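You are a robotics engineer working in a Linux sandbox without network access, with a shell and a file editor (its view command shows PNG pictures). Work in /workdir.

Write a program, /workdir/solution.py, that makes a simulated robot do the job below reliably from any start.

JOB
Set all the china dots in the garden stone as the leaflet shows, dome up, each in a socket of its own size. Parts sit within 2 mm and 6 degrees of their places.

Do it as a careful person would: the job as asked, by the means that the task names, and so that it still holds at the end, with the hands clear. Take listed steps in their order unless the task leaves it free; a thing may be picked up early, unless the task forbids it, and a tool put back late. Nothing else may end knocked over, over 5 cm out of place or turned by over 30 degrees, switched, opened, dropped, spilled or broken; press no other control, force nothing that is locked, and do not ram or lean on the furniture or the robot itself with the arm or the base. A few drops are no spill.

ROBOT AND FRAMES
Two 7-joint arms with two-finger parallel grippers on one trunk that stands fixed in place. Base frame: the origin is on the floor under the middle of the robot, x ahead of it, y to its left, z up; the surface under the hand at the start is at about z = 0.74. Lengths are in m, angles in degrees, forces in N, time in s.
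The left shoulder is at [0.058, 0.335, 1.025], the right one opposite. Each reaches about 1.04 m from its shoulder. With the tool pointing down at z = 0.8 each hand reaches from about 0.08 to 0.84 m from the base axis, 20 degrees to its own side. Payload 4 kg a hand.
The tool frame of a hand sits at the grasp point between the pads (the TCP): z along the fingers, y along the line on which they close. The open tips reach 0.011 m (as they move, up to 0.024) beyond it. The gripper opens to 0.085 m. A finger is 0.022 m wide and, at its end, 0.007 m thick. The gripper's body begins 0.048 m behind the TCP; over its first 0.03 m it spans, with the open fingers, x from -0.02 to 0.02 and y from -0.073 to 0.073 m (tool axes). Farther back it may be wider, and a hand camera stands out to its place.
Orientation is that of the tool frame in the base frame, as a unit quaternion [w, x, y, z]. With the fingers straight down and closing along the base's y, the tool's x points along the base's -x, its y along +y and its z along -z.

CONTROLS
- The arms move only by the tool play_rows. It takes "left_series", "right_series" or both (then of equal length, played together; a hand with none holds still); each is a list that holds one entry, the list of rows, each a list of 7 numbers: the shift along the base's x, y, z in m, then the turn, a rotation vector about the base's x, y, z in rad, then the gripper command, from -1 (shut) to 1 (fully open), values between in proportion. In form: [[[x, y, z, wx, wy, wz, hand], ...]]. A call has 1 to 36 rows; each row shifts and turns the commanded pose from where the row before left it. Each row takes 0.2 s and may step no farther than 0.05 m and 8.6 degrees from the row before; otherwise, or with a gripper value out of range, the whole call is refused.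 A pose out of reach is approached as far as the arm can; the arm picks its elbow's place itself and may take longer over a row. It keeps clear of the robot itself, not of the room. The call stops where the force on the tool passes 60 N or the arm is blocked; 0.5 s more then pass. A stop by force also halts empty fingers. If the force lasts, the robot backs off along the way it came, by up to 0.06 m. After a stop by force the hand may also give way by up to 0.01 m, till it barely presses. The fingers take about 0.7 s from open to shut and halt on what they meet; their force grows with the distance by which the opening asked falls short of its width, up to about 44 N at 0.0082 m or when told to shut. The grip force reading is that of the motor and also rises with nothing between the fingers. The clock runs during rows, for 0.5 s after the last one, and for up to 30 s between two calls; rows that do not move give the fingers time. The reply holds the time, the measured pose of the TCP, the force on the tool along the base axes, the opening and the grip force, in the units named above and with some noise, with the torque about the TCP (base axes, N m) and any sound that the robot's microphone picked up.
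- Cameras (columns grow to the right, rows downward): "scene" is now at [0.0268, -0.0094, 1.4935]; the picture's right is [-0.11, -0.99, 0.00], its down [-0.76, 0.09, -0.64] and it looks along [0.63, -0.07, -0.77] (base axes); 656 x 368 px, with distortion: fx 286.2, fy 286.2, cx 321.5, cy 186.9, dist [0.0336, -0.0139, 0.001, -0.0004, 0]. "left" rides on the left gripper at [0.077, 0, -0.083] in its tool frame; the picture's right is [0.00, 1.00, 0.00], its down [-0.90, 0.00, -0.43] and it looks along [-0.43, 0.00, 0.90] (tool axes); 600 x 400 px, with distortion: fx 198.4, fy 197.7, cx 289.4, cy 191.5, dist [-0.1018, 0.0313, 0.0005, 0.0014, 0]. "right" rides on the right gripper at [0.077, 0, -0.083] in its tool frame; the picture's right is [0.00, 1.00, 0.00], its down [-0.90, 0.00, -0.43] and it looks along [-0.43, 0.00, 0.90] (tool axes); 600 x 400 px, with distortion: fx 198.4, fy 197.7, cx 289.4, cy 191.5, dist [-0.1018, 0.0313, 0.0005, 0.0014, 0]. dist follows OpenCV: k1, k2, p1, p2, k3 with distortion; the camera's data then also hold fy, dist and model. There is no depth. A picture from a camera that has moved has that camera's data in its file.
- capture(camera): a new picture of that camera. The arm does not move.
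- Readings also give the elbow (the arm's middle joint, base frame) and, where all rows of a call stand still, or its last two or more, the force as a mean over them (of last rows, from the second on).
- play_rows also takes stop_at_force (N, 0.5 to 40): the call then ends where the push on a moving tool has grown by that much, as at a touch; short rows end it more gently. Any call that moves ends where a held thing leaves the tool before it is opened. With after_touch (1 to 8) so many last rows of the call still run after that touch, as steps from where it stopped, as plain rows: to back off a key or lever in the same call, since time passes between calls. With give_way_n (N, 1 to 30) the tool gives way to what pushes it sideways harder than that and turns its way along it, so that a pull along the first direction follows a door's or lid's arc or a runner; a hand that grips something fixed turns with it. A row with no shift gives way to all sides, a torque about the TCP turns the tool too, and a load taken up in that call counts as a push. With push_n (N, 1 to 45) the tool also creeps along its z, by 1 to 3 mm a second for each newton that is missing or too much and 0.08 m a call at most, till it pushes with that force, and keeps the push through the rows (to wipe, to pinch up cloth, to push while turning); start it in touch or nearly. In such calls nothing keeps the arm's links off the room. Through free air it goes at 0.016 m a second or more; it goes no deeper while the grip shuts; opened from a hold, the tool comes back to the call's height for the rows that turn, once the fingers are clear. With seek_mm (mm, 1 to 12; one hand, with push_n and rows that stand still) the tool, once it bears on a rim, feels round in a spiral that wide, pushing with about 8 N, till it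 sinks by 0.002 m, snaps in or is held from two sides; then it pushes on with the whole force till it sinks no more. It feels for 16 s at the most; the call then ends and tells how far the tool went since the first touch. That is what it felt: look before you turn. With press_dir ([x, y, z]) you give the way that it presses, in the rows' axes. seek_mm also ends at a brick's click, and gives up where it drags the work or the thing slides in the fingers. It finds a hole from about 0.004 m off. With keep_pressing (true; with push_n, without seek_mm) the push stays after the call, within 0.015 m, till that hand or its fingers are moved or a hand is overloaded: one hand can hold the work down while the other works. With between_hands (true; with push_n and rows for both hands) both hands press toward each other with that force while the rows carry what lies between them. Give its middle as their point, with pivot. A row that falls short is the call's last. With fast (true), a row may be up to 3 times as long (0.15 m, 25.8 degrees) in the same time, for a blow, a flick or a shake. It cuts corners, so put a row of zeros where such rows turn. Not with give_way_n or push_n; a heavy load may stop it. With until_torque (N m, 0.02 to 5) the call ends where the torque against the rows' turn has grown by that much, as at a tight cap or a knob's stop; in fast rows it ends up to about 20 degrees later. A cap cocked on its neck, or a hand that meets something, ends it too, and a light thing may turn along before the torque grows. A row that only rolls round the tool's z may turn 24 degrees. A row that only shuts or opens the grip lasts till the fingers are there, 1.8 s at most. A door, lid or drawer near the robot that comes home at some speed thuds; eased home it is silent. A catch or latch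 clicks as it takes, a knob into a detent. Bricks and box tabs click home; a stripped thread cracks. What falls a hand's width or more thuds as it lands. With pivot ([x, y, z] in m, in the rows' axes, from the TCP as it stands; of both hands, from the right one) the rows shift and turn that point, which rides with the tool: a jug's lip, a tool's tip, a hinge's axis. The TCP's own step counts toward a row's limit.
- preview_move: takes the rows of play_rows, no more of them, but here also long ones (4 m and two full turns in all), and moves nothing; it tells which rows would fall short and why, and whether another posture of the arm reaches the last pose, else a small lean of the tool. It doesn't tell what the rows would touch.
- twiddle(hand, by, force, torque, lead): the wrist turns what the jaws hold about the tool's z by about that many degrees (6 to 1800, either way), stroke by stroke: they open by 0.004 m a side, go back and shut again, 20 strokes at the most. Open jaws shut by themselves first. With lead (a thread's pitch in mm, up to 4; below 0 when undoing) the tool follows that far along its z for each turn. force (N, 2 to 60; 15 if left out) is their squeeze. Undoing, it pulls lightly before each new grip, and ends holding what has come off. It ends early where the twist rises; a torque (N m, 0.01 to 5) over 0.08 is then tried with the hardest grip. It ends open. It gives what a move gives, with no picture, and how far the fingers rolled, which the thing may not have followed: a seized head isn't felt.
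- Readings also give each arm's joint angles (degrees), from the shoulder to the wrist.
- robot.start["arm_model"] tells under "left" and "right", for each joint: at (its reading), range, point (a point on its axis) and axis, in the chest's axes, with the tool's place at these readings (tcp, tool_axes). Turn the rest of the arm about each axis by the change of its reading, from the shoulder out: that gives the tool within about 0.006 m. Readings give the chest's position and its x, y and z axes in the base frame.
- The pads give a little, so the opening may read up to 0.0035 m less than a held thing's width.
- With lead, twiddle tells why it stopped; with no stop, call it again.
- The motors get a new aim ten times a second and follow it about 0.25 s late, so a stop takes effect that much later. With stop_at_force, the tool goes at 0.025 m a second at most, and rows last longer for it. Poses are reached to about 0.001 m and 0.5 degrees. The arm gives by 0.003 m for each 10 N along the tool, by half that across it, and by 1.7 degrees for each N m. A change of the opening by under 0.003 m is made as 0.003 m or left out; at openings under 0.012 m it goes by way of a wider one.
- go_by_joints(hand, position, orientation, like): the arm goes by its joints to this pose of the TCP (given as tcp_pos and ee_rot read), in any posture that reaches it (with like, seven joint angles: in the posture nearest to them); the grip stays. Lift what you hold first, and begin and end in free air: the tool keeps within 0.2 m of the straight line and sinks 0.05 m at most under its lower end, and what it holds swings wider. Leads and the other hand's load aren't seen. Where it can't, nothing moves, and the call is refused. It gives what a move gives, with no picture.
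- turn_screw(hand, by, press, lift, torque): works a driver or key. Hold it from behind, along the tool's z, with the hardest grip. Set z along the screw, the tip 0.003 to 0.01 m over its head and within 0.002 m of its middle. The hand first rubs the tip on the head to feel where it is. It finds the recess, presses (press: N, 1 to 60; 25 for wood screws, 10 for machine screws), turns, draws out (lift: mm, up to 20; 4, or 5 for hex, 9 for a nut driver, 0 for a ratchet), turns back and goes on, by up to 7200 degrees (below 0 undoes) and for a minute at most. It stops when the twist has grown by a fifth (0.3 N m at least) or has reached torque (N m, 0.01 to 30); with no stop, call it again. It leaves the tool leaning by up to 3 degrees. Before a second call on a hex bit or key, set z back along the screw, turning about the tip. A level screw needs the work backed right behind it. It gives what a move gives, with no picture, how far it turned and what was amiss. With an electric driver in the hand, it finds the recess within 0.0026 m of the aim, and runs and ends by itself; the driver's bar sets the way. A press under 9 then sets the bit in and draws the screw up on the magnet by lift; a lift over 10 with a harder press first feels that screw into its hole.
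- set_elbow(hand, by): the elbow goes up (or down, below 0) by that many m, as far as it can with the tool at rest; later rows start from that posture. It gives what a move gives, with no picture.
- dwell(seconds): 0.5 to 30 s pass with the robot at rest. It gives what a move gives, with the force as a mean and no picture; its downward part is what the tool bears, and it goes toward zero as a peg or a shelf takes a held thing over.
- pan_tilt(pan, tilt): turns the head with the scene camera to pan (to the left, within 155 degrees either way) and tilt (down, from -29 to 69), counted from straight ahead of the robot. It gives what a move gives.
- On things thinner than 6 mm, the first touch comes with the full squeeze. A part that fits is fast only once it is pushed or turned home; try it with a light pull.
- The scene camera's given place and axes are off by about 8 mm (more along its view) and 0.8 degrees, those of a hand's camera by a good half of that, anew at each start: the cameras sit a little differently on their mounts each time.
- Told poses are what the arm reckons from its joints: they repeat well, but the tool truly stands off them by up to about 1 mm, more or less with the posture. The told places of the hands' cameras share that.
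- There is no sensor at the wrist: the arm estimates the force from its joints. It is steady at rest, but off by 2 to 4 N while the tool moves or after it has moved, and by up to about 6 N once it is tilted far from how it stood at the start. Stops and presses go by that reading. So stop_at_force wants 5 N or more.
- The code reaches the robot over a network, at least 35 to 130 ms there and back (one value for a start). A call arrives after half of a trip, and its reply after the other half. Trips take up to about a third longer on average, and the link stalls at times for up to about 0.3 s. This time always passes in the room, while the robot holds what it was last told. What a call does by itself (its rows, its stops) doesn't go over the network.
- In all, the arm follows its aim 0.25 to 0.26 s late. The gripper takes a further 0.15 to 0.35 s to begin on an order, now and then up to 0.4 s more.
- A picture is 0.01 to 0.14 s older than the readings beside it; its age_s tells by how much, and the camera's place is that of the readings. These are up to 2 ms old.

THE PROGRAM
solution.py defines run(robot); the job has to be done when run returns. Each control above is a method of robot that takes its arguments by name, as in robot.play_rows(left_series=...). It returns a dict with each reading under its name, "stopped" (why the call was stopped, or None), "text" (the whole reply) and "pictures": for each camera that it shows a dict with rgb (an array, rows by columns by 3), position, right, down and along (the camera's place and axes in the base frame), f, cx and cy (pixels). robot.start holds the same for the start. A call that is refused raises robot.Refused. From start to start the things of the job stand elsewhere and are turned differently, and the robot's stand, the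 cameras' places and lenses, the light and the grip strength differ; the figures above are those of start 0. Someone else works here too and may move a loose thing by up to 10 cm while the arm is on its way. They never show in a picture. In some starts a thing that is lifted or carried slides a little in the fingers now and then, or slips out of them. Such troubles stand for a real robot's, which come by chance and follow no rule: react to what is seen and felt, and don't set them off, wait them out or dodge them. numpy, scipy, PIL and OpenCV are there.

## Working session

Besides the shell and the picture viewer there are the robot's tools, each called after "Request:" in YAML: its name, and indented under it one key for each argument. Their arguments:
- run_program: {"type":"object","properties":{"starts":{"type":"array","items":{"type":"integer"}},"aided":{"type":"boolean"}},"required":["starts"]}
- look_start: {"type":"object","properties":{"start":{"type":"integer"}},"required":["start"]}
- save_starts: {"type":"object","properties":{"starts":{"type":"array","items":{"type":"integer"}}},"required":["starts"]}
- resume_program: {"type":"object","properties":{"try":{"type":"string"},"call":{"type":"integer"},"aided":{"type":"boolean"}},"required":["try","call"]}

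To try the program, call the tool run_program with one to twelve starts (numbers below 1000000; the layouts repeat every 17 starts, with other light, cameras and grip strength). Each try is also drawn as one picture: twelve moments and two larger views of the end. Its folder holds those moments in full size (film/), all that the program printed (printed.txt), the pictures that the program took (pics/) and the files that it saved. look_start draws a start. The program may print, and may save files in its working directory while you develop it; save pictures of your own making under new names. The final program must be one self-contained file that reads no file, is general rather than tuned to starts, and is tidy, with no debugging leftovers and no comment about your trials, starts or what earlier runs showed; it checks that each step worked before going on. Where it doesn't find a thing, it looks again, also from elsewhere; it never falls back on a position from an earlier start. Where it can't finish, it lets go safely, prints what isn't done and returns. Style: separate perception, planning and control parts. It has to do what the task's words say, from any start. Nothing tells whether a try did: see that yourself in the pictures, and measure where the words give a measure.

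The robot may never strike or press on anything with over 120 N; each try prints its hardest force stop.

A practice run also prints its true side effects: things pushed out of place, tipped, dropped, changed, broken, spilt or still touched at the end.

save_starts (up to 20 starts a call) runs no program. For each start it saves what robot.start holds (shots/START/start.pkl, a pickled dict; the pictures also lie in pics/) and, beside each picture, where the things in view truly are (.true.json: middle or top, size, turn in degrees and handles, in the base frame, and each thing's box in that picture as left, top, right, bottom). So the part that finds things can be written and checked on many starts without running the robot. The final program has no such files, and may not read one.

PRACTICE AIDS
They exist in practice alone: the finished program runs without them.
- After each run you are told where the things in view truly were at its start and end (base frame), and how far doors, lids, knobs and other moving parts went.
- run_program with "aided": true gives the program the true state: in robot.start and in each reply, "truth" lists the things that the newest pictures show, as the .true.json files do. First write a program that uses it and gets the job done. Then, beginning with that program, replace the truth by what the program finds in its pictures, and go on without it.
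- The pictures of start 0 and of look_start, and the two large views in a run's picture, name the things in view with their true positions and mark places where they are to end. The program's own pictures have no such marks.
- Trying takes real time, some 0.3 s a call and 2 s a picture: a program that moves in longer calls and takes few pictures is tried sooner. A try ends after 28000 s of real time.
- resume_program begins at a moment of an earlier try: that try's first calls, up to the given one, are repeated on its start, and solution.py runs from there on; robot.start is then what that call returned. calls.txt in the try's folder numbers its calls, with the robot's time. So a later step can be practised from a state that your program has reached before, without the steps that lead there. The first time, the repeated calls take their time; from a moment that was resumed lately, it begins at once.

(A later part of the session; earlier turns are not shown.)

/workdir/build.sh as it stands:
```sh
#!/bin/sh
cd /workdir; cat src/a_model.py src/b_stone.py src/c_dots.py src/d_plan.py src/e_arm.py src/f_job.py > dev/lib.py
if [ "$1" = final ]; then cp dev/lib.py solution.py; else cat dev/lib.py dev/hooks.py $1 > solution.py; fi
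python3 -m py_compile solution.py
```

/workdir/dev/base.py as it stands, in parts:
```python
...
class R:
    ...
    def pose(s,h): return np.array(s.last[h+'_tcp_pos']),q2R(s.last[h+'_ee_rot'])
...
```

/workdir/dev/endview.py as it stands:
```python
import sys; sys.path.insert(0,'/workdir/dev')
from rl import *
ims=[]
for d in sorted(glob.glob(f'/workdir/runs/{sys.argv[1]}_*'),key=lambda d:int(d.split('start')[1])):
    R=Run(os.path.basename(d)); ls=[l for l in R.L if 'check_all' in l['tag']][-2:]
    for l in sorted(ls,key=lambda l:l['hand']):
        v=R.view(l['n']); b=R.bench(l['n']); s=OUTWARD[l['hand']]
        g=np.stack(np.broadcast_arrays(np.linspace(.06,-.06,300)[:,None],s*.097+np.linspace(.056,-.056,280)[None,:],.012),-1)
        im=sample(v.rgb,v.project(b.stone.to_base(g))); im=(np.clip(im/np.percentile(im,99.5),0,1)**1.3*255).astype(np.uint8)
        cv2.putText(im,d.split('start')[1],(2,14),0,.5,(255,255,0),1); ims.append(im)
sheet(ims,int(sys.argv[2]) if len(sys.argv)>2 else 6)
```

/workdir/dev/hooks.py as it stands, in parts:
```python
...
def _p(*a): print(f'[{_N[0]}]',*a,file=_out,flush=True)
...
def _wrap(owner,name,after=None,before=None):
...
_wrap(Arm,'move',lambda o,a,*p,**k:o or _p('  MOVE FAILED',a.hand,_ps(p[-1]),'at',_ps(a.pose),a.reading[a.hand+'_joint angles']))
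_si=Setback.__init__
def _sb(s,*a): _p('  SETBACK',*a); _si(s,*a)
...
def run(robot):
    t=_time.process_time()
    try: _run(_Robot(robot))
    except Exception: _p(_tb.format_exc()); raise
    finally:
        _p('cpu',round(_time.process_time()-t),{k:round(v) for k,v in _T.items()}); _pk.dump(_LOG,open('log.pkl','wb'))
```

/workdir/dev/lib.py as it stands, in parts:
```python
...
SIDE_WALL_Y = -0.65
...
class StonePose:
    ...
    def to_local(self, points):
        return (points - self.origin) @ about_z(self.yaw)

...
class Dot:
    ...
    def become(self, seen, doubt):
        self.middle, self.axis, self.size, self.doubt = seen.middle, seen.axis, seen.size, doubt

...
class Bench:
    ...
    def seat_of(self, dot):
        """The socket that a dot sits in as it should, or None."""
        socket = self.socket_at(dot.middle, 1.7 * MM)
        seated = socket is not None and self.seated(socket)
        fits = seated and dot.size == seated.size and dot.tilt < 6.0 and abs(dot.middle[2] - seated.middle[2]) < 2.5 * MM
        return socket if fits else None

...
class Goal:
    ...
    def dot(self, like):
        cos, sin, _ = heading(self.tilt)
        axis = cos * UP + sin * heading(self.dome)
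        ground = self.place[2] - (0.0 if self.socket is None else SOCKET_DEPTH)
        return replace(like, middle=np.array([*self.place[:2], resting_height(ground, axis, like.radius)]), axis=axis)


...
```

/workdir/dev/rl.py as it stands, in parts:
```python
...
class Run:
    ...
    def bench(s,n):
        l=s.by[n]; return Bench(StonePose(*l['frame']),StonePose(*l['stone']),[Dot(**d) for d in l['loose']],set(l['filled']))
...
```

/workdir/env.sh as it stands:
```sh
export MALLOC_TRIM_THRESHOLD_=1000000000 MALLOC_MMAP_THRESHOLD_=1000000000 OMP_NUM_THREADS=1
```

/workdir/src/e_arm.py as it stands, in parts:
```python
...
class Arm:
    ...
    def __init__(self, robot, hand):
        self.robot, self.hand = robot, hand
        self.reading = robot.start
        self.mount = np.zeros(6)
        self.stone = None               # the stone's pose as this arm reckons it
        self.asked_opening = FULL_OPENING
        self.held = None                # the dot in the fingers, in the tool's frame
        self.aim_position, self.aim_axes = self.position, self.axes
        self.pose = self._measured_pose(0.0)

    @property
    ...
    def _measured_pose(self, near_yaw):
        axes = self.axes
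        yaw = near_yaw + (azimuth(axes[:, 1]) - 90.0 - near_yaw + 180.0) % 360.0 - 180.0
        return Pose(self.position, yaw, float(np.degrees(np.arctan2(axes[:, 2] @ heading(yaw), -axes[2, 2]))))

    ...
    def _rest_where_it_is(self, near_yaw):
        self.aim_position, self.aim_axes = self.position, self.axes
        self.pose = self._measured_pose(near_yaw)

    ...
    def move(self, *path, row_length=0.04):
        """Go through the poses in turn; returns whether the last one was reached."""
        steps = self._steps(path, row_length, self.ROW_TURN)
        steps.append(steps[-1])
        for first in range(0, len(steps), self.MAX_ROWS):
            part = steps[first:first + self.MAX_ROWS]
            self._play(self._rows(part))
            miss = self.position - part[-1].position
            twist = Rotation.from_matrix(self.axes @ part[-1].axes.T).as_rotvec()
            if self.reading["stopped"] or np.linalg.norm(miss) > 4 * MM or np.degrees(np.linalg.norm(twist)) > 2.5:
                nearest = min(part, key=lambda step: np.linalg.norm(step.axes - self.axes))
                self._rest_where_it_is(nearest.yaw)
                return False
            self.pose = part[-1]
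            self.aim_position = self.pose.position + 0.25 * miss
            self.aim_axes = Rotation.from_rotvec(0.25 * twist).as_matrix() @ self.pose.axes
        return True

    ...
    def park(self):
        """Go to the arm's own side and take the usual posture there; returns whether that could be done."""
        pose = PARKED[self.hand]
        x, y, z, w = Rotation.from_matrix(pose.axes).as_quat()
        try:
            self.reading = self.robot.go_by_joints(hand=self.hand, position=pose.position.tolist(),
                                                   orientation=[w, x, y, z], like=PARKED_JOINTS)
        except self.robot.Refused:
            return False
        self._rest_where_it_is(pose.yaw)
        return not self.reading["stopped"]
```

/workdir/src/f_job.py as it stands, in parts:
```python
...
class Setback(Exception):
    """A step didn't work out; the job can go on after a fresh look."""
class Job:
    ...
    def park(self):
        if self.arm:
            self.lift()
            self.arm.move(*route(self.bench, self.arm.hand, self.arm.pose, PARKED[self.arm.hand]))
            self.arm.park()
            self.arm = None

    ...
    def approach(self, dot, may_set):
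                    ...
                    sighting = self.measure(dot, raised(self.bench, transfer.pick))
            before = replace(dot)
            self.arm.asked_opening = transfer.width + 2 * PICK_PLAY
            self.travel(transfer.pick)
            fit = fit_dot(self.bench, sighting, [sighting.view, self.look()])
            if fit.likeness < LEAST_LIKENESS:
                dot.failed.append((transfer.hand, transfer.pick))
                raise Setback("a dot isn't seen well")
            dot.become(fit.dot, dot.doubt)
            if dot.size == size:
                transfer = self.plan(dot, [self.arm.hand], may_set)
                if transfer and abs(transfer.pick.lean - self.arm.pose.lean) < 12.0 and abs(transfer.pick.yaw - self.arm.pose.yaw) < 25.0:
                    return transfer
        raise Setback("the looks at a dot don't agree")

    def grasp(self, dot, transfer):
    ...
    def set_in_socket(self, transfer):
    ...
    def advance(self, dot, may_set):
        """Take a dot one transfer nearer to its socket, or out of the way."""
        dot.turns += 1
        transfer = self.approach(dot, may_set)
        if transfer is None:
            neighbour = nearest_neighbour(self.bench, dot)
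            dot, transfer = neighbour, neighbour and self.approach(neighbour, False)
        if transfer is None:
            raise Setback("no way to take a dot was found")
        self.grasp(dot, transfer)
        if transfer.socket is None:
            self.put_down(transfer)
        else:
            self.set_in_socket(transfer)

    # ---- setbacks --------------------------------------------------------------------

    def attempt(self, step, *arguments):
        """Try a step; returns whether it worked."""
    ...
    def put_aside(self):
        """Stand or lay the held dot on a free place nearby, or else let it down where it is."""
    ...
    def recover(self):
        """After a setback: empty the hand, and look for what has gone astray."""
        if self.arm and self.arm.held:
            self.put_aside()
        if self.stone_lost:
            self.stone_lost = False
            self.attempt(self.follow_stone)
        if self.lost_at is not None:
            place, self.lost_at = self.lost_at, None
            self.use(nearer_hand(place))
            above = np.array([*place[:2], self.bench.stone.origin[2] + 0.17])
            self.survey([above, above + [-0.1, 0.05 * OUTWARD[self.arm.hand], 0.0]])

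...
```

```bash
cd /workdir && python3 - <<'EOF'
def sub(path, old, new, count=1):
    s=open(path).read(); assert s.count(old)>=1, (path, old); open(path,'w').write(s.replace(old,new,count))
f='src/f_job.py'
sub(f,'''            dot.become(fit.dot, dot.doubt)
            if dot.size == size:
''','''            dot.become(fit.dot, dot.doubt)
            if self.bench.seat_of(dot) is not None:
                self.bench.filled.add(self.bench.seat_of(dot))
                self.bench.loose.remove(dot)
                raise Setback("a dot that was to be taken sits in its socket already")
            if dot.size == size:
''')
sub(f,'''        else:
            self.set_in_socket(transfer)
''','''        else:
            self.set_in_socket(transfer)
        if max(abs(transfer.pick.lean), abs(transfer.put.lean)) > 25.0:
            self.park()
''')
sub(f,'''        if self.arm and self.arm.held:
            self.put_aside()
        if self.stone_lost:''','''        if self.arm and self.arm.held:
            self.put_aside()
        if self.arm and self.arm.strayed:
            self.park()
        if self.stone_lost:''')
sub(f,'''"""After a setback: empty the hand, and look for what has gone astray."""''','''"""After a setback: empty the hand, straighten the arm, and look for what has gone astray."""''')
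e='src/e_arm.py'
sub(e,'''        self.aim_position, self.aim_axes = self.position, self.axes
        self.pose = self._measured_pose(0.0)
''','''        self.strayed = False            # whether a move has failed since it was parked
        self.aim_position, self.aim_axes = self.position, self.axes
        self.pose = self._measured_pose(0.0)
''')
sub(e,'''                self._rest_where_it_is(nearest.yaw)
''','''                self._rest_where_it_is(nearest.yaw)
                self.strayed = True
''')
sub(e,'''        self._rest_where_it_is(pose.yaw)
        return not self.reading["stopped"]
''','''        self._rest_where_it_is(pose.yaw)
        self.strayed = bool(self.reading["stopped"])
        return not self.strayed
''')
h='dev/hooks.py'
sub(h,"_si=Setback.__init__","""_MOVES=[]
def _mv(o,a,*p,**k):
    b=_JOB[0].bench
    _MOVES.append((_N[0],a.hand,a.pose.position,a.pose.yaw,a.pose.lean,a.reading[a.hand+'_joint angles'],a.reading[a.hand+'_elbow'],b and b.frame.to_local(np.array(a.reading[a.hand+'_elbow']))[1]-SIDE_WALL_Y))
_wrap(Arm,'move',_mv)
_si=Setback.__init__""")
sub(h,"_pk.dump(_LOG,open('log.pkl','wb'))","_pk.dump(_LOG,open('log.pkl','wb')); _pk.dump(_MOVES,open('moves.pkl','wb')); _p('least wall gap',min((round(m[-1],3),m[0]) for m in _MOVES if m[-1] is not None),'clock',max(a.reading['clock'] for a in _JOB[0].arms.values()))")
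EOF
./build.sh
```

```text
(no output)
```

Request:
run_program:
  starts: [53,54,58,61,63,64,65,66,67,68]

```text
start 53: the program ran to its end; ended at 746 s after 422 calls; force stops 0; side effects: none; picture: runs/013_start53/film.png
truly, at the start (base frame, m): largest china dot middle [0.581, 0.225, 0.76], turned 26.0 degrees; largest china dot middle [0.685, -0.437, 0.76], turned 18.0 degrees; large china dot middle [0.406, 0.022, 0.751], turned -86.0 degrees; large china dot middle [0.717, -0.016, 0.76], turned -89.0 degrees; large china dot middle [0.726, -0.28, 0.76], turned -62.0 degrees; large china dot middle [0.381, -0.193, 0.751], turned -79.0 degrees; medium china dot middle [0.656, -0.239, 0.76], turned 158.0 degrees; medium china dot middle [0.405, -0.248, 0.751], turned 148.0 degrees; medium china dot middle [0.608, 0.155, 0.76], turned -161.0 degrees; medium china dot middle [0.635, 0.336, 0.76], turned -105.0 degrees; small china dot middle [0.649, -0.392, 0.76], turned -154.0 degrees; small china dot middle [0.726, -0.19, 0.76], turned -85.0 degrees; small china dot middle [0.483, 0.337, 0.76], turned 86.0 degrees; small china dot middle [0.405, -0.015, 0.751], turned 16.0 degrees; smallest china dot middle [0.543, -0.344, 0.759], turned -132.0 degrees; smallest china dot middle [0.634, 0.197, 0.759], turned -141.0 degrees
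truly, at the end (base frame, m): largest china dot middle [0.573, 0.088, 0.78], turned 16.0 degrees; largest china dot middle [0.574, -0.17, 0.78], turned 50.0 degrees; large china dot middle [0.547, 0.076, 0.78], turned -32.0 degrees; large china dot middle [0.599, 0.077, 0.78], turned -101.0 degrees; large china dot middle [0.547, -0.159, 0.78], turned -51.0 degrees; large china dot middle [0.6, -0.159, 0.78], turned -85.0 degrees; medium china dot middle [0.612, -0.137, 0.78], turned 63.0 degrees; medium china dot middle [0.535, -0.137, 0.78], turned 87.0 degrees; medium china dot middle [0.612, 0.055, 0.78], turned -54.0 degrees; medium china dot middle [0.535, 0.055, 0.78], turned -76.0 degrees; small china dot middle [0.536, -0.115, 0.78], turned 161.0 degrees; small china dot middle [0.61, -0.114, 0.78], turned -145.0 degrees; small china dot middle [0.611, 0.032, 0.78], turned 141.0 degrees; small china dot middle [0.536, 0.033, 0.78], turned 118.0 degrees; smallest china dot middle [0.601, -0.097, 0.779], turned -161.0 degrees; smallest china dot middle [0.546, 0.016, 0.779], turned -40.0 degrees
Setback: the fingers didn't close on the dot as they should.
Setback: a dot is no longer where it was.
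All dots are set.

start 54: the program ran to its end; ended at 724 s after 424 calls; force stops 0; side effects: none; picture: runs/013_start54/film.png
truly, at the start (base frame, m): largest china dot middle [0.575, 0.161, 0.76], turned -148.0 degrees; largest china dot middle [0.555, -0.406, 0.76], turned -166.0 degrees; large china dot middle [0.479, 0.21, 0.76], turned 123.0 degrees; large china dot middle [0.666, 0.112, 0.76], turned -34.0 degrees; large china dot middle [0.585, -0.318, 0.76], turned -103.0 degrees; large china dot middle [0.294, -0.237, 0.751], turned 59.0 degrees; medium china dot middle [0.713, -0.154, 0.76], turned 69.0 degrees; medium china dot middle [0.452, -0.468, 0.76], turned 57.0 degrees; medium china dot middle [0.629, 0.124, 0.76], turned -90.0 degrees; medium china dot middle [0.643, 0.304, 0.76], turned -93.0 degrees; small china dot middle [0.686, -0.356, 0.76], turned -177.0 degrees; small china dot middle [0.706, -0.295, 0.76], turned 64.0 degrees; small china dot middle [0.511, 0.11, 0.76], turned -88.0 degrees; small china dot middle [0.502, 0.304, 0.76], turned -49.0 degrees; smallest china dot middle [0.515, -0.37, 0.759], turned -96.0 degrees; smallest china dot middle [0.571, 0.303, 0.759], turned 79.0 degrees
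truly, at the end (base frame, m): largest china dot middle [0.574, 0.038, 0.78], turned -155.0 degrees; largest china dot middle [0.574, -0.22, 0.78], turned -150.0 degrees; large china dot middle [0.547, 0.027, 0.78], turned 132.0 degrees; large china dot middle [0.599, 0.027, 0.78], turned -67.0 degrees; large china dot middle [0.548, -0.209, 0.78], turned -94.0 degrees; large china dot middle [0.6, -0.208, 0.78], turned 56.0 degrees; medium china dot middle [0.612, -0.186, 0.78], turned -27.0 degrees; medium china dot middle [0.535, -0.187, 0.78], turned 32.0 degrees; medium china dot middle [0.612, 0.005, 0.78], turned 14.0 degrees; medium china dot middle [0.535, 0.005, 0.78], turned -64.0 degrees; small china dot middle [0.536, -0.165, 0.78], turned 134.0 degrees; small china dot middle [0.61, -0.165, 0.78], turned 23.0 degrees; small china dot middle [0.61, -0.017, 0.78], turned -14.0 degrees; small china dot middle [0.536, -0.018, 0.78], turned 14.0 degrees; smallest china dot middle [0.601, -0.147, 0.779], turned -127.0 degrees; smallest china dot middle [0.601, -0.034, 0.779], turned 116.0 degrees
Setback: the fingers didn't close on the dot as they should.
Setback: a dot is no longer where it was.
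All dots are set.

start 58: the program ran to its end; ended at 720 s after 412 calls; force stops 0; side effects: none; picture: runs/013_start58/film.png
truly, at the start (base frame, m): largest china dot middle [0.621, 0.34, 0.76], turned -90.0 degrees; largest china dot middle [0.777, -0.323, 0.76], turned -173.0 degrees; large china dot middle [0.461, 0.028, 0.751], turned -167.0 degrees; large china dot middle [0.755, 0.186, 0.76], turned -99.0 degrees; large china dot middle [0.691, -0.358, 0.76], turned -55.0 degrees; large china dot middle [0.377, -0.15, 0.751], turned 88.0 degrees; medium china dot middle [0.662, -0.192, 0.76], turned 77.0 degrees; medium china dot middle [0.525, -0.318, 0.76], turned -173.0 degrees; medium china dot middle [0.736, 0.227, 0.76], turned 108.0 degrees; medium china dot middle [0.732, 0.325, 0.76], turned -179.0 degrees; small china dot middle [0.759, -0.247, 0.76], turned 129.0 degrees; small china dot middle [0.775, 0.045, 0.76], turned 54.0 degrees; small china dot middle [0.409, 0.344, 0.751], turned -114.0 degrees; small china dot middle [0.441, -0.111, 0.751], turned -8.0 degrees; smallest china dot middle [0.51, -0.385, 0.759], turned 76.0 degrees; smallest china dot middle [0.621, 0.282, 0.759], turned 18.0 degrees
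truly, at the end (base frame, m): largest china dot middle [0.622, 0.138, 0.78], turned -104.0 degrees; largest china dot middle [0.623, -0.12, 0.78], turned -147.0 degrees; large china dot middle [0.648, 0.127, 0.78], turned -145.0 degrees; large china dot middle [0.596, 0.127, 0.78], turned -109.0 degrees; large china dot middle [0.597, -0.108, 0.78], turned -31.0 degrees; large china dot middle [0.648, -0.109, 0.78], turned 80.0 degrees; medium china dot middle [0.661, -0.087, 0.78], turned -24.0 degrees; medium china dot middle [0.585, -0.087, 0.78], turned 150.0 degrees; medium china dot middle [0.66, 0.105, 0.78], turned -161.0 degrees; medium china dot middle [0.584, 0.105, 0.78], turned -156.0 degrees; small china dot middle [0.586, -0.065, 0.78], turned 78.0 degrees; small china dot middle [0.66, 0.083, 0.78], turned 144.0 degrees; small china dot middle [0.585, 0.083, 0.78], turned -41.0 degrees; small china dot middle [0.66, -0.065, 0.78], turned -96.0 degrees; smallest china dot middle [0.65, -0.047, 0.779], turned 48.0 degrees; smallest china dot middle [0.595, 0.065, 0.779], turned 110.0 degrees
All dots are set.

start 61: the program ran to its end; ended at 754 s after 441 calls; force stops 0; side effects: none; picture: runs/013_start61/film.png
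truly, at the start (base frame, m): largest china dot middle [0.715, 0.237, 0.76], turned -37.0 degrees; largest china dot middle [0.749, -0.284, 0.76], turned -8.0 degrees; large china dot middle [0.529, 0.26, 0.76], turned -72.0 degrees; large china dot middle [0.77, 0.165, 0.76], turned 74.0 degrees; large china dot middle [0.635, -0.392, 0.76], turned -85.0 degrees; large china dot middle [0.521, -0.41, 0.76], turned -16.0 degrees; medium china dot middle [0.658, -0.243, 0.76], turned 102.0 degrees; medium china dot middle [0.452, -0.081, 0.751], turned 24.0 degrees; medium china dot middle [0.713, 0.168, 0.76], turned -66.0 degrees; medium china dot middle [0.67, 0.196, 0.76], turned -22.0 degrees; small china dot middle [0.74, -0.334, 0.76], turned 51.0 degrees; small china dot middle [0.769, -0.233, 0.76], turned -73.0 degrees; small china dot middle [0.445, -0.009, 0.751], turned -136.0 degrees; small china dot middle [0.404, 0.08, 0.751], turned 4.0 degrees; smallest china dot middle [0.438, -0.387, 0.75], turned -95.0 degrees; smallest china dot middle [0.734, 0.274, 0.759], turned 168.0 degrees
truly, at the end (base frame, m): largest china dot middle [0.624, 0.088, 0.78], turned -53.0 degrees; largest china dot middle [0.623, -0.169, 0.78], turned 9.0 degrees; large china dot middle [0.597, 0.077, 0.78], turned -74.0 degrees; large china dot middle [0.649, 0.077, 0.78], turned 54.0 degrees; large china dot middle [0.65, -0.159, 0.78], turned -53.0 degrees; large china dot middle [0.597, -0.158, 0.78], turned 2.0 degrees; medium china dot middle [0.585, -0.137, 0.78], turned 63.0 degrees; medium china dot middle [0.662, -0.136, 0.78], turned -105.0 degrees; medium china dot middle [0.661, 0.056, 0.78], turned 29.0 degrees; medium china dot middle [0.585, 0.055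, 0.78], turned 18.0 degrees; small china dot middle [0.586, -0.114, 0.78], turned 3.0 degrees; small china dot middle [0.661, -0.114, 0.78], turned -121.0 degrees; small china dot middle [0.66, 0.033, 0.78], turned -46.0 degrees; small china dot middle [0.586, 0.033, 0.78], turned 106.0 degrees; smallest china dot middle [0.65, -0.097, 0.779], turned -135.0 degrees; smallest china dot middle [0.597, 0.015, 0.779], turned -107.0 degrees
All dots are set.

start 63: the program ran to its end; ended at 754 s after 435 calls; force stops 0; side effects: none; picture: runs/013_start63/film.png
truly, at the start (base frame, m): largest china dot middle [0.68, 0.279, 0.752], turned 180.0 degrees; largest china dot middle [0.759, -0.368, 0.76], turned -114.0 degrees; large china dot middle [0.562, 0.101, 0.76], turned -134.0 degrees; large china dot middle [0.621, 0.074, 0.76], turned -90.0 degrees; large china dot middle [0.611, -0.35, 0.76], turned -60.0 degrees; large china dot middle [0.588, -0.508, 0.76], turned 114.0 degrees; medium china dot middle [0.679, -0.356, 0.76], turned -90.0 degrees; medium china dot middle [0.545, -0.34, 0.76], turned 94.0 degrees; medium china dot middle [0.748, 0.075, 0.76], turned -58.0 degrees; medium china dot middle [0.764, 0.155, 0.76], turned 46.0 degrees; small china dot middle [0.663, -0.537, 0.76], turned 2.0 degrees; small china dot middle [0.763, -0.171, 0.76], turned -141.0 degrees; small china dot middle [0.56, 0.232, 0.76], turned -27.0 degrees; small china dot middle [0.518, 0.146, 0.76], turned -179.0 degrees; smallest china dot middle [0.524, -0.433, 0.759], turned 146.0 degrees; smallest china dot middle [0.608, 0.142, 0.759], turned 36.0 degrees
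truly, at the end (base frame, m): largest china dot middle [0.623, -0.012, 0.78], turned 167.0 degrees; largest china dot middle [0.623, -0.269, 0.78], turned -99.0 degrees; large china dot middle [0.597, -0.023, 0.78], turned -128.0 degrees; large china dot middle [0.649, -0.023, 0.78], turned -106.0 degrees; large china dot middle [0.649, -0.258, 0.78], turned -31.0 degrees; large china dot middle [0.597, -0.259, 0.78], turned 140.0 degrees; medium china dot middle [0.585, -0.237, 0.78], turned -118.0 degrees; medium china dot middle [0.662, -0.237, 0.78], turned 4.0 degrees; medium china dot middle [0.661, -0.045, 0.78], turned -75.0 degrees; medium china dot middle [0.585, -0.045, 0.78], turned 89.0 degrees; small china dot middle [0.661, -0.215, 0.78], turned -17.0 degrees; small china dot middle [0.661, -0.067, 0.78], turned 151.0 degrees; small china dot middle [0.586, -0.068, 0.78], turned 43.0 degrees; small china dot middle [0.586, -0.214, 0.78], turned 87.0 degrees; smallest china dot middle [0.65, -0.197, 0.779], turned 126.0 degrees; smallest china dot middle [0.65, -0.085, 0.779], turned 99.0 degrees
Setback: a dot is no longer where it was.
All dots are set.

start 64: the program ran to its end; ended at 711 s after 418 calls; force stops 0; side effects: none; picture: runs/013_start64/film.png
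truly, at the start (base frame, m): largest china dot middle [0.708, 0.318, 0.76], turned 5.0 degrees; largest china dot middle [0.557, -0.241, 0.76], turned 166.0 degrees; large china dot middle [0.493, 0.349, 0.76], turned 65.0 degrees; large china dot middle [0.722, 0.228, 0.76], turned -20.0 degrees; large china dot middle [0.612, -0.37, 0.76], turned 123.0 degrees; large china dot middle [0.472, -0.298, 0.76], turned -122.0 degrees; medium china dot middle [0.704, -0.16, 0.76], turned -125.0 degrees; medium china dot middle [0.48, -0.353, 0.76], turned -150.0 degrees; medium china dot middle [0.66, 0.212, 0.76], turned -177.0 degrees; medium china dot middle [0.693, 0.398, 0.76], turned -49.0 degrees; small china dot middle [0.555, -0.342, 0.76], turned -163.0 degrees; small china dot middle [0.711, -0.096, 0.76], turned 56.0 degrees; small china dot middle [0.455, 0.406, 0.76], turned 0.0 degrees; small china dot middle [0.47, 0.199, 0.76], turned -170.0 degrees; smallest china dot middle [0.394, -0.119, 0.75], turned 58.0 degrees; smallest china dot middle [0.554, 0.336, 0.759], turned 136.0 degrees
truly, at the end (base frame, m): largest china dot middle [0.573, 0.138, 0.78], turned -18.0 degrees; largest china dot middle [0.574, -0.12, 0.78], turned -174.0 degrees; large china dot middle [0.548, 0.127, 0.78], turned 55.0 degrees; large china dot middle [0.6, 0.127, 0.78], turned -57.0 degrees; large china dot middle [0.547, -0.109, 0.78], turned 142.0 degrees; large china dot middle [0.6, -0.109, 0.78], turned -99.0 degrees; medium china dot middle [0.612, -0.087, 0.78], turned 139.0 degrees; medium china dot middle [0.535, -0.087, 0.78], turned 175.0 degrees; medium china dot middle [0.611, 0.105, 0.78], turned -78.0 degrees; medium china dot middle [0.534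, 0.105, 0.78], turned -31.0 degrees; small china dot middle [0.536, -0.065, 0.78], turned 141.0 degrees; small china dot middle [0.611, -0.064, 0.78], turned -5.0 degrees; small china dot middle [0.536, 0.083, 0.78], turned 57.0 degrees; small china dot middle [0.61, 0.083, 0.78], turned -95.0 degrees; smallest china dot middle [0.546, -0.048, 0.779], turned -75.0 degrees; smallest china dot middle [0.6, 0.065, 0.779], turned 169.0 degrees
Setback: the fingers didn't close on the dot as they should.
Setback: a dot is no longer where it was.
All dots are set.

start 65: the program ran to its end; ended at 767 s after 458 calls; force stops 0; side effects: none; picture: runs/013_start65/film.png
truly, at the start (base frame, m): largest china dot middle [0.694, 0.165, 0.76], turned 149.0 degrees; largest china dot middle [0.705, -0.464, 0.76], turned -109.0 degrees; large china dot middle [0.519, 0.243, 0.76], turned 71.0 degrees; large china dot middle [0.724, 0.002, 0.76], turned 151.0 degrees; large china dot middle [0.559, -0.462, 0.76], turned 118.0 degrees; large china dot middle [0.503, -0.451, 0.76], turned -112.0 degrees; medium china dot middle [0.725, -0.179, 0.76], turned 1.0 degrees; medium china dot middle [0.483, -0.513, 0.749], turned 180.0 degrees; medium china dot middle [0.652, 0.107, 0.76], turned 88.0 degrees; medium china dot middle [0.695, 0.252, 0.76], turned -37.0 degrees; small china dot middle [0.728, -0.327, 0.76], turned -59.0 degrees; small china dot middle [0.718, -0.272, 0.76], turned 140.0 degrees; small china dot middle [0.462, 0.1, 0.76], turned -130.0 degrees; small china dot middle [0.424, 0.19, 0.747], turned -92.0 degrees; smallest china dot middle [0.403, -0.031, 0.75], turned -75.0 degrees; smallest china dot middle [0.653, 0.193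, 0.759], turned 115.0 degrees
truly, at the end (base frame, m): largest china dot middle [0.573, 0.039, 0.78], turned 134.0 degrees; largest china dot middle [0.573, -0.219, 0.78], turned -80.0 degrees; large china dot middle [0.547, 0.027, 0.78], turned 70.0 degrees; large china dot middle [0.599, 0.027, 0.78], turned 153.0 degrees; large china dot middle [0.548, -0.209, 0.78], turned 141.0 degrees; large china dot middle [0.599, -0.208, 0.78], turned -80.0 degrees; medium china dot middle [0.535, -0.187, 0.78], turned -35.0 degrees; medium china dot middle [0.612, -0.187, 0.78], turned 94.0 degrees; medium china dot middle [0.612, 0.005, 0.78], turned -173.0 degrees; medium china dot middle [0.535, 0.006, 0.78], turned -10.0 degrees; small china dot middle [0.536, -0.164, 0.78], turned -115.0 degrees; small china dot middle [0.611, -0.165, 0.78], turned 93.0 degrees; small china dot middle [0.536, -0.017, 0.78], turned -42.0 degrees; small china dot middle [0.61, -0.017, 0.78], turned -128.0 degrees; smallest china dot middle [0.546, -0.147, 0.779], turned 150.0 degrees; smallest china dot middle [0.547, -0.035, 0.779], turned -144.0 degrees
All dots are set.

start 66: the program ran to its end; ended at 819 s after 450 calls; force stops 0; side effects: none; picture: runs/013_start66/film.png
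truly, at the start (base frame, m): largest china dot middle [0.754, 0.214, 0.76], turned -95.0 degrees; largest china dot middle [0.704, -0.444, 0.76], turned -128.0 degrees; large china dot middle [0.551, 0.238, 0.76], turned 134.0 degrees; large china dot middle [0.715, 0.103, 0.76], turned 28.0 degrees; large china dot middle [0.751, -0.451, 0.76], turned -173.0 degrees; large china dot middle [0.579, -0.319, 0.76], turned 116.0 degrees; medium china dot middle [0.755, -0.296, 0.76], turned 74.0 degrees; medium china dot middle [0.579, -0.383, 0.76], turned 165.0 degrees; medium china dot middle [0.764, 0.065, 0.76], turned -79.0 degrees; medium china dot middle [0.707, 0.195, 0.76], turned -86.0 degrees; small china dot middle [0.622, -0.361, 0.76], turned 81.0 degrees; small china dot middle [0.771, -0.102, 0.76], turned -11.0 degrees; small china dot middle [0.415, 0.071, 0.751], turned 142.0 degrees; small china dot middle [0.541, 0.326, 0.747], turned 171.0 degrees; smallest china dot middle [0.442, -0.216, 0.75], turned 94.0 degrees; smallest china dot middle [0.753, 0.134, 0.759], turned -101.0 degrees
truly, at the end (base frame, m): largest china dot middle [0.623, 0.038, 0.78], turned -112.0 degrees; largest china dot middle [0.624, -0.219, 0.78], turned -97.0 degrees; large china dot middle [0.598, 0.027, 0.78], turned 133.0 degrees; large china dot middle [0.649, 0.027, 0.78], turned -1.0 degrees; large china dot middle [0.597, -0.209, 0.78], turned -145.0 degrees; large china dot middle [0.649, -0.209, 0.78], turned 136.0 degrees; medium china dot middle [0.662, -0.186, 0.78], turned 5.0 degrees; medium china dot middle [0.585, -0.187, 0.78], turned 136.0 degrees; medium china dot middle [0.662, 0.005, 0.78], turned -92.0 degrees; medium china dot middle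 [0.585, 0.005, 0.78], turned -51.0 degrees; small china dot middle [0.587, -0.165, 0.78], turned 32.0 degrees; small china dot middle [0.66, -0.164, 0.78], turned -80.0 degrees; small china dot middle [0.66, -0.017, 0.78], turned -127.0 degrees; small china dot middle [0.586, -0.017, 0.78], turned -134.0 degrees; smallest china dot middle [0.596, -0.147, 0.779], turned -23.0 degrees; smallest china dot middle [0.596, -0.035, 0.779], turned -3.0 degrees
Setback: a dot isn't seen well.
Setback: a dot is no longer where it was.
All dots are set.

start 67: the program ran to its end; ended at 689 s after 406 calls; force stops 0; side effects: none; picture: runs/013_start67/film.png
truly, at the start (base frame, m): largest china dot middle [0.706, 0.344, 0.76], turned -161.0 degrees; largest china dot middle [0.74, -0.215, 0.76], turned -155.0 degrees; large china dot middle [0.558, 0.241, 0.76], turned -94.0 degrees; large china dot middle [0.621, 0.224, 0.76], turned -90.0 degrees; large china dot middle [0.654, -0.268, 0.76], turned -84.0 degrees; large china dot middle [0.425, -0.071, 0.751], turned 130.0 degrees; medium china dot middle [0.636, -0.195, 0.76], turned 147.0 degrees; medium china dot middle [0.531, -0.37, 0.76], turned 83.0 degrees; medium china dot middle [0.722, 0.226, 0.76], turned -116.0 degrees; medium china dot middle [0.643, 0.388, 0.76], turned -79.0 degrees; small china dot middle [0.681, -0.219, 0.76], turned -10.0 degrees; small china dot middle [0.755, -0.134, 0.76], turned 14.0 degrees; small china dot middle [0.429, 0.13, 0.751], turned -113.0 degrees; small china dot middle [0.55, 0.386, 0.76], turned 103.0 degrees; smallest china dot middle [0.581, -0.381, 0.759], turned -40.0 degrees; smallest china dot middle [0.777, 0.359, 0.759],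 turned -171.0 degrees
truly, at the end (base frame, m): largest china dot middle [0.623, 0.139, 0.78], turned 178.0 degrees; largest china dot middle [0.623, -0.12, 0.78], turned -145.0 degrees; large china dot middle [0.598, 0.127, 0.78], turned -95.0 degrees; large china dot middle [0.649, 0.127, 0.78], turned -108.0 degrees; large china dot middle [0.598, -0.108, 0.78], turned -73.0 degrees; large china dot middle [0.649, -0.108, 0.78], turned 125.0 degrees; medium china dot middle [0.661, -0.087, 0.78], turned 45.0 degrees; medium china dot middle [0.585, -0.087, 0.78], turned 57.0 degrees; medium china dot middle [0.662, 0.106, 0.78], turned -28.0 degrees; medium china dot middle [0.585, 0.105, 0.78], turned -58.0 degrees; small china dot middle [0.586, -0.065, 0.78], turned -73.0 degrees; small china dot middle [0.66, -0.064, 0.78], turned -58.0 degrees; small china dot middle [0.661, 0.083, 0.78], turned -26.0 degrees; small china dot middle [0.586, 0.083, 0.78], turned 151.0 degrees; smallest china dot middle [0.651, -0.047, 0.779], turned -64.0 degrees; smallest china dot middle [0.596, 0.065, 0.779], turned -89.0 degrees
All dots are set.

start 68: the program ran to its end; ended at 1189 s after 682 calls; force stops 0; side effects: none; picture: runs/013_start68/film.png
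truly, at the start (base frame, m): largest china dot middle [0.825, 0.231, 0.76], turned 19.0 degrees; largest china dot middle [0.64, -0.514, 0.751], turned 5.0 degrees; large china dot middle [0.632, 0.305, 0.76], turned -92.0 degrees; large china dot middle [0.816, -0.097, 0.76], turned 9.0 degrees; large china dot middle [0.724, -0.52, 0.75], turned -7.0 degrees; large china dot middle [0.615, -0.384, 0.76], turned -91.0 degrees; medium china dot middle [0.754, -0.299, 0.76], turned -101.0 degrees; medium china dot middle [0.584, -0.501, 0.751], turned 76.0 degrees; medium china dot middle [0.729, 0.124, 0.76], turned -90.0 degrees; medium china dot middle [0.704, 0.332, 0.749], turned -176.0 degrees; small china dot middle [0.738, -0.461, 0.76], turned -113.0 degrees; small china dot middle [0.671, -0.306, 0.76], turned -90.0 degrees; small china dot middle [0.576, 0.18, 0.76], turned -104.0 degrees; small china dot middle [0.487, -0.023, 0.751], turned 161.0 degrees; smallest china dot middle [0.579, -0.285, 0.759], turned 30.0 degrees; smallest china dot middle [0.769, 0.194, 0.759], turned -136.0 degrees
truly, at the end (base frame, m): largest china dot middle [0.673, -0.219, 0.78], turned -45.0 degrees; largest china dot middle [0.673, 0.038, 0.78], turned -31.0 degrees; large china dot middle [0.647, 0.027, 0.78], turned -107.0 degrees; large china dot middle [0.699, 0.027, 0.78], turned 6.0 degrees; large china dot middle [0.7, -0.209, 0.78], turned 83.0 degrees; large china dot middle [0.648, -0.208, 0.78], turned -79.0 degrees; medium china dot middle [0.712, -0.187, 0.78], turned -171.0 degrees; medium china dot middle [0.635, -0.186, 0.78], turned 68.0 degrees; medium china dot middle [0.635, 0.005, 0.78], turned -67.0 degrees; medium china dot middle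 [0.704, 0.332, 0.749], turned -176.0 degrees; small china dot middle [0.636, -0.165, 0.78], turned -146.0 degrees; small china dot middle [0.71, -0.165, 0.78], turned -138.0 degrees; small china dot middle [0.636, -0.017, 0.78], turned -34.0 degrees; small china dot middle [0.71, -0.017, 0.78], turned 162.0 degrees; smallest china dot middle [0.7, -0.034, 0.779], turned -45.0 degrees; smallest china dot middle [0.646, -0.035, 0.779], turned -157.0 degrees
Setback: no way to take a dot was found.
Setback: no way to take a dot was found.
Setback: no way to take a dot was found.
Setback: no way to take a dot was found.
Setback: no way to take a dot was found.
Setback: no way to take a dot was found.
Setback: no way to take a dot was found.
Setback: no way to take a dot was found.
Setback: no way to take a dot was found.
Setback: no way to take a dot was found.
Setback: no way to take a dot was found.
Setback: no way to take a dot was found.
Setback: no way to take a dot was found.
Setback: no way to take a dot was found.
Setback: no way to take a dot was found.
Setback: no way to take a dot was found.
Setback: no way to take a dot was found.
Setback: no way to take a dot was found.
Setback: no way to take a dot was found.
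Not done: no dot is set in 1 sockets (medium).
```

```bash
cd /workdir && . ./env.sh; python3 dev/endview.py 013 7; tail -qn2 runs/013_*/trace.txt | cut -c1-200; grep -n -m1 -B14 -A6 "no way" runs/013_start68/trace.txt | cut -c1-200; grep -h "ON STONE\|NOT SEATED\|MOVE FAILED\|STOPPED\|SOUND\|seek\|preview\|SEARCH" runs/013_*/trace.txt | cut -c1-160 | head -40
```

```text
[422] cpu 192 {'go_by_joints': 9, 'play_rows': 519, 'capture': 75, 'preview_move': 74}
[422] least wall gap (np.float64(0.238), 46) clock 745.8
[424] cpu 192 {'go_by_joints': 9, 'play_rows': 520, 'capture': 86, 'preview_move': 74}
[424] least wall gap (np.float64(0.257), 178) clock 723.8
[412] cpu 167 {'go_by_joints': 8, 'play_rows': 557, 'capture': 70, 'preview_move': 63}
[412] least wall gap (np.float64(0.198), 328) clock 720.5
[441] cpu 165 {'go_by_joints': 11, 'play_rows': 555, 'capture': 74, 'preview_move': 60}
[441] least wall gap (np.float64(0.211), 407) clock 754.0
[435] cpu 185 {'go_by_joints': 11, 'play_rows': 543, 'capture': 76, 'preview_move': 67}
[435] least wall gap (np.float64(0.285), 306) clock 753.9
[418] cpu 190 {'go_by_joints': 8, 'play_rows': 496, 'capture': 79, 'preview_move': 71}
[418] least wall gap (np.float64(0.21), 164) clock 711.4
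[458] cpu 183 {'go_by_joints': 12, 'play_rows': 554, 'capture': 72, 'preview_move': 71}
[458] least wall gap (np.float64(0.214), 187) clock 766.8
[450] cpu 191 {'go_by_joints': 20, 'play_rows': 574, 'capture': 78, 'preview_move': 72}
[450] least wall gap (np.float64(0.266), 39) clock 818.7
[406] cpu 177 {'go_by_joints': 9, 'play_rows': 520, 'capture': 88, 'preview_move': 66}
[406] least wall gap (np.float64(0.197), 39) clock 689.4
[682] cpu 264 {'go_by_joints': 20, 'play_rows': 798, 'capture': 132, 'preview_move': 65}
[682] least wall gap (np.float64(0.189), 66) clock 1189.0
193-[286]   plan None
194-[290]   measured s2 [704.6, 330.4, 747.9] tilt 90 az 94 0.16 surplus [0, 0, 0, 0, 0]
195-[290]   plan None
196-[291]   plan left pick [696.0, 282.0, 782.0] yaw 30 lean 0 put [464.0, 52.0, 773.0] yaw -10 lean 0 socket None cost 2.8
197-[293]   measured s4 [696.4, 282.0, 757.2] tilt 0 az 0 0.17 surplus [0, 0, 0, 0, 0]
198-[295]   fit s4 [696.3, 282.0, 757.1] tilt 0 az 0 0.88 6.5 STANDING
199-[296]   plan left pick [696.0, 282.0, 782.0] yaw 30 lean 0 put [464.0, 52.0, 773.0] yaw -10 lean 0 socket None cost 2.8
200-[298]   felt False  F [-0.5, -0.2, 0.5] open 21.6
201-[299]   grip 12.9 39.8 J [-3.1, 60.7, -17.6, 58.5, 17.0, 63.1, 136.3] elbow [425.0, 356.0, 1232.0]
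202-[303]   felt True foot [463.9, 52.2, 739.2] F [0.5, -0.2, 0.7] open 12.9
203-[305] == advance s2 [704.6, 330.4, 747.9] tilt 90 az 94 clock 555.8
204-[305]   plan None
205-[307]   measured s2 [704.6, 330.5, 747.8] tilt 90 az 93 0.16 surplus [0, 0, 0, 0, 0]
206-[307]   plan None
207:[307]   SETBACK no way to take a dot was found
208-[307] == advance s2 [704.6, 330.5, 747.8] tilt 90 az 93 clock 559.9
209-[307]   plan None
210-[309]   measured s2 [704.7, 330.2, 747.9] tilt 90 az 95 0.16 surplus [0, 0, 0, 0, 0]
211-[309]   plan None
212-[309]   SETBACK no way to take a dot was found
213-[309] == advance s2 [704.7, 330.2, 747.9] tilt 90 az 95 clock 564.1
[391]   seek: stopped in row 2 (right hand): it sank and bears again, or is held from two sides; the commanded pose is now the measured one
[411]   seek: stopped in row 2 (right hand): it sank and bears again, or is held from two sides; the commanded pose is now the measured one
[422] cpu 192 {'go_by_joints': 9, 'play_rows': 519, 'capture': 75, 'preview_move': 74}
[193]   seek: stopped in row 2 (right hand): it sank and bears again, or is held from two sides; the commanded pose is now the measured one
[331]   seek: stopped in row 2 (right hand): it sank and bears again, or is held from two sides; the commanded pose is now the measured one
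[414]   NOT SEATED 5
[424] cpu 192 {'go_by_joints': 9, 'play_rows': 520, 'capture': 86, 'preview_move': 74}
[61]   seek: stopped in row 2 (right hand): it sank and bears again, or is held from two sides; the commanded pose is now the measured one
[102]   seek: stopped in row 2 (left hand): it sank and bears again, or is held from two sides; the commanded pose is now the measured one
[105]   NOT SEATED 7
[166]   seek: stopped in row 2 (right hand): it sank and bears again, or is held from two sides; the commanded pose is now the measured one
[323]   seek: stopped in row 2 (right hand): it sank and bears again, or is held from two sides; the commanded pose is now the measured one
[397]   ON STONE [([-17.0, 1.0, 12.0], 4.6), ([1.0, 14.0, 12.0], 7.3)]
[412] cpu 167 {'go_by_joints': 8, 'play_rows': 557, 'capture': 70, 'preview_move': 63}
[101]   seek: stopped in row 2 (left hand): it sank and bears again, or is held from two sides; the commanded pose is now the measured one
[279]   seek: stopped in row 2 (right hand): it sank and bears again, or is held from two sides; the commanded pose is now the measured one
[394]   seek: stopped in row 2 (right hand): it sank and bears again, or is held from two sides; the commanded pose is now the measured one
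[441] cpu 165 {'go_by_joints': 11, 'play_rows': 555, 'capture': 74, 'preview_move': 60}
[261]   seek: stopped in row 2 (left hand): it sank and bears again, or is held from two sides; the commanded pose is now the measured one
[394]   ON STONE [([-15.0, 0.0, 12.0], 4.6), ([1.0, 15.0, 12.0], 8.7)]
[435] cpu 185 {'go_by_joints': 11, 'play_rows': 543, 'capture': 76, 'preview_move': 67}
[418] cpu 190 {'go_by_joints': 8, 'play_rows': 496, 'capture': 79, 'preview_move': 71}
[458] cpu 183 {'go_by_joints': 12, 'play_rows': 554, 'capture': 72, 'preview_move': 71}
[61]   seek: stopped in row 2 (right hand): it sank and bears again, or is held from two sides; the commanded pose is now the measured one
[188]   seek: stopped in row 2 (right hand): it sank and bears again, or is held from two sides; the commanded pose is now the measured one
[208]   seek: stopped in row 2 (right hand): it sank and bears again, or is held from two sides; the commanded pose is now the measured one
[435]   ON STONE [([-16.0, -4.0, 12.0], 10.4), ([3.0, 12.0, 12.0], 11.8)]
[450] cpu 191 {'go_by_joints': 20, 'play_rows': 574, 'capture': 78, 'preview_move': 72}
[179]   seek: stopped in row 2 (right hand): it sank and bears again, or is held from two sides; the commanded pose is now the measured one
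[298]   seek: stopped in row 2 (right hand): it sank and bears again, or is held from two sides; the commanded pose is now the measured one
[391]   ON STONE [([-16.0, -1.0, 12.0], 9.9), ([2.0, 13.0, 12.0], 10.9)]
[406] cpu 177 {'go_by_joints': 9, 'play_rows': 520, 'capture': 88, 'preview_move': 66}
[98] SEARCH 0
[245]   seek: stopped in row 2 (right hand): it sank and bears again, or is held from two sides; the commanded pose is now the measured one
[342] SEARCH 2
[588]   NOT SEATED 15
[612] SEARCH 2
[672]   NOT SEATED 15
[682] cpu 264 {'go_by_joints': 20, 'play_rows': 798, 'capture': 132, 'preview_move': 65}
```

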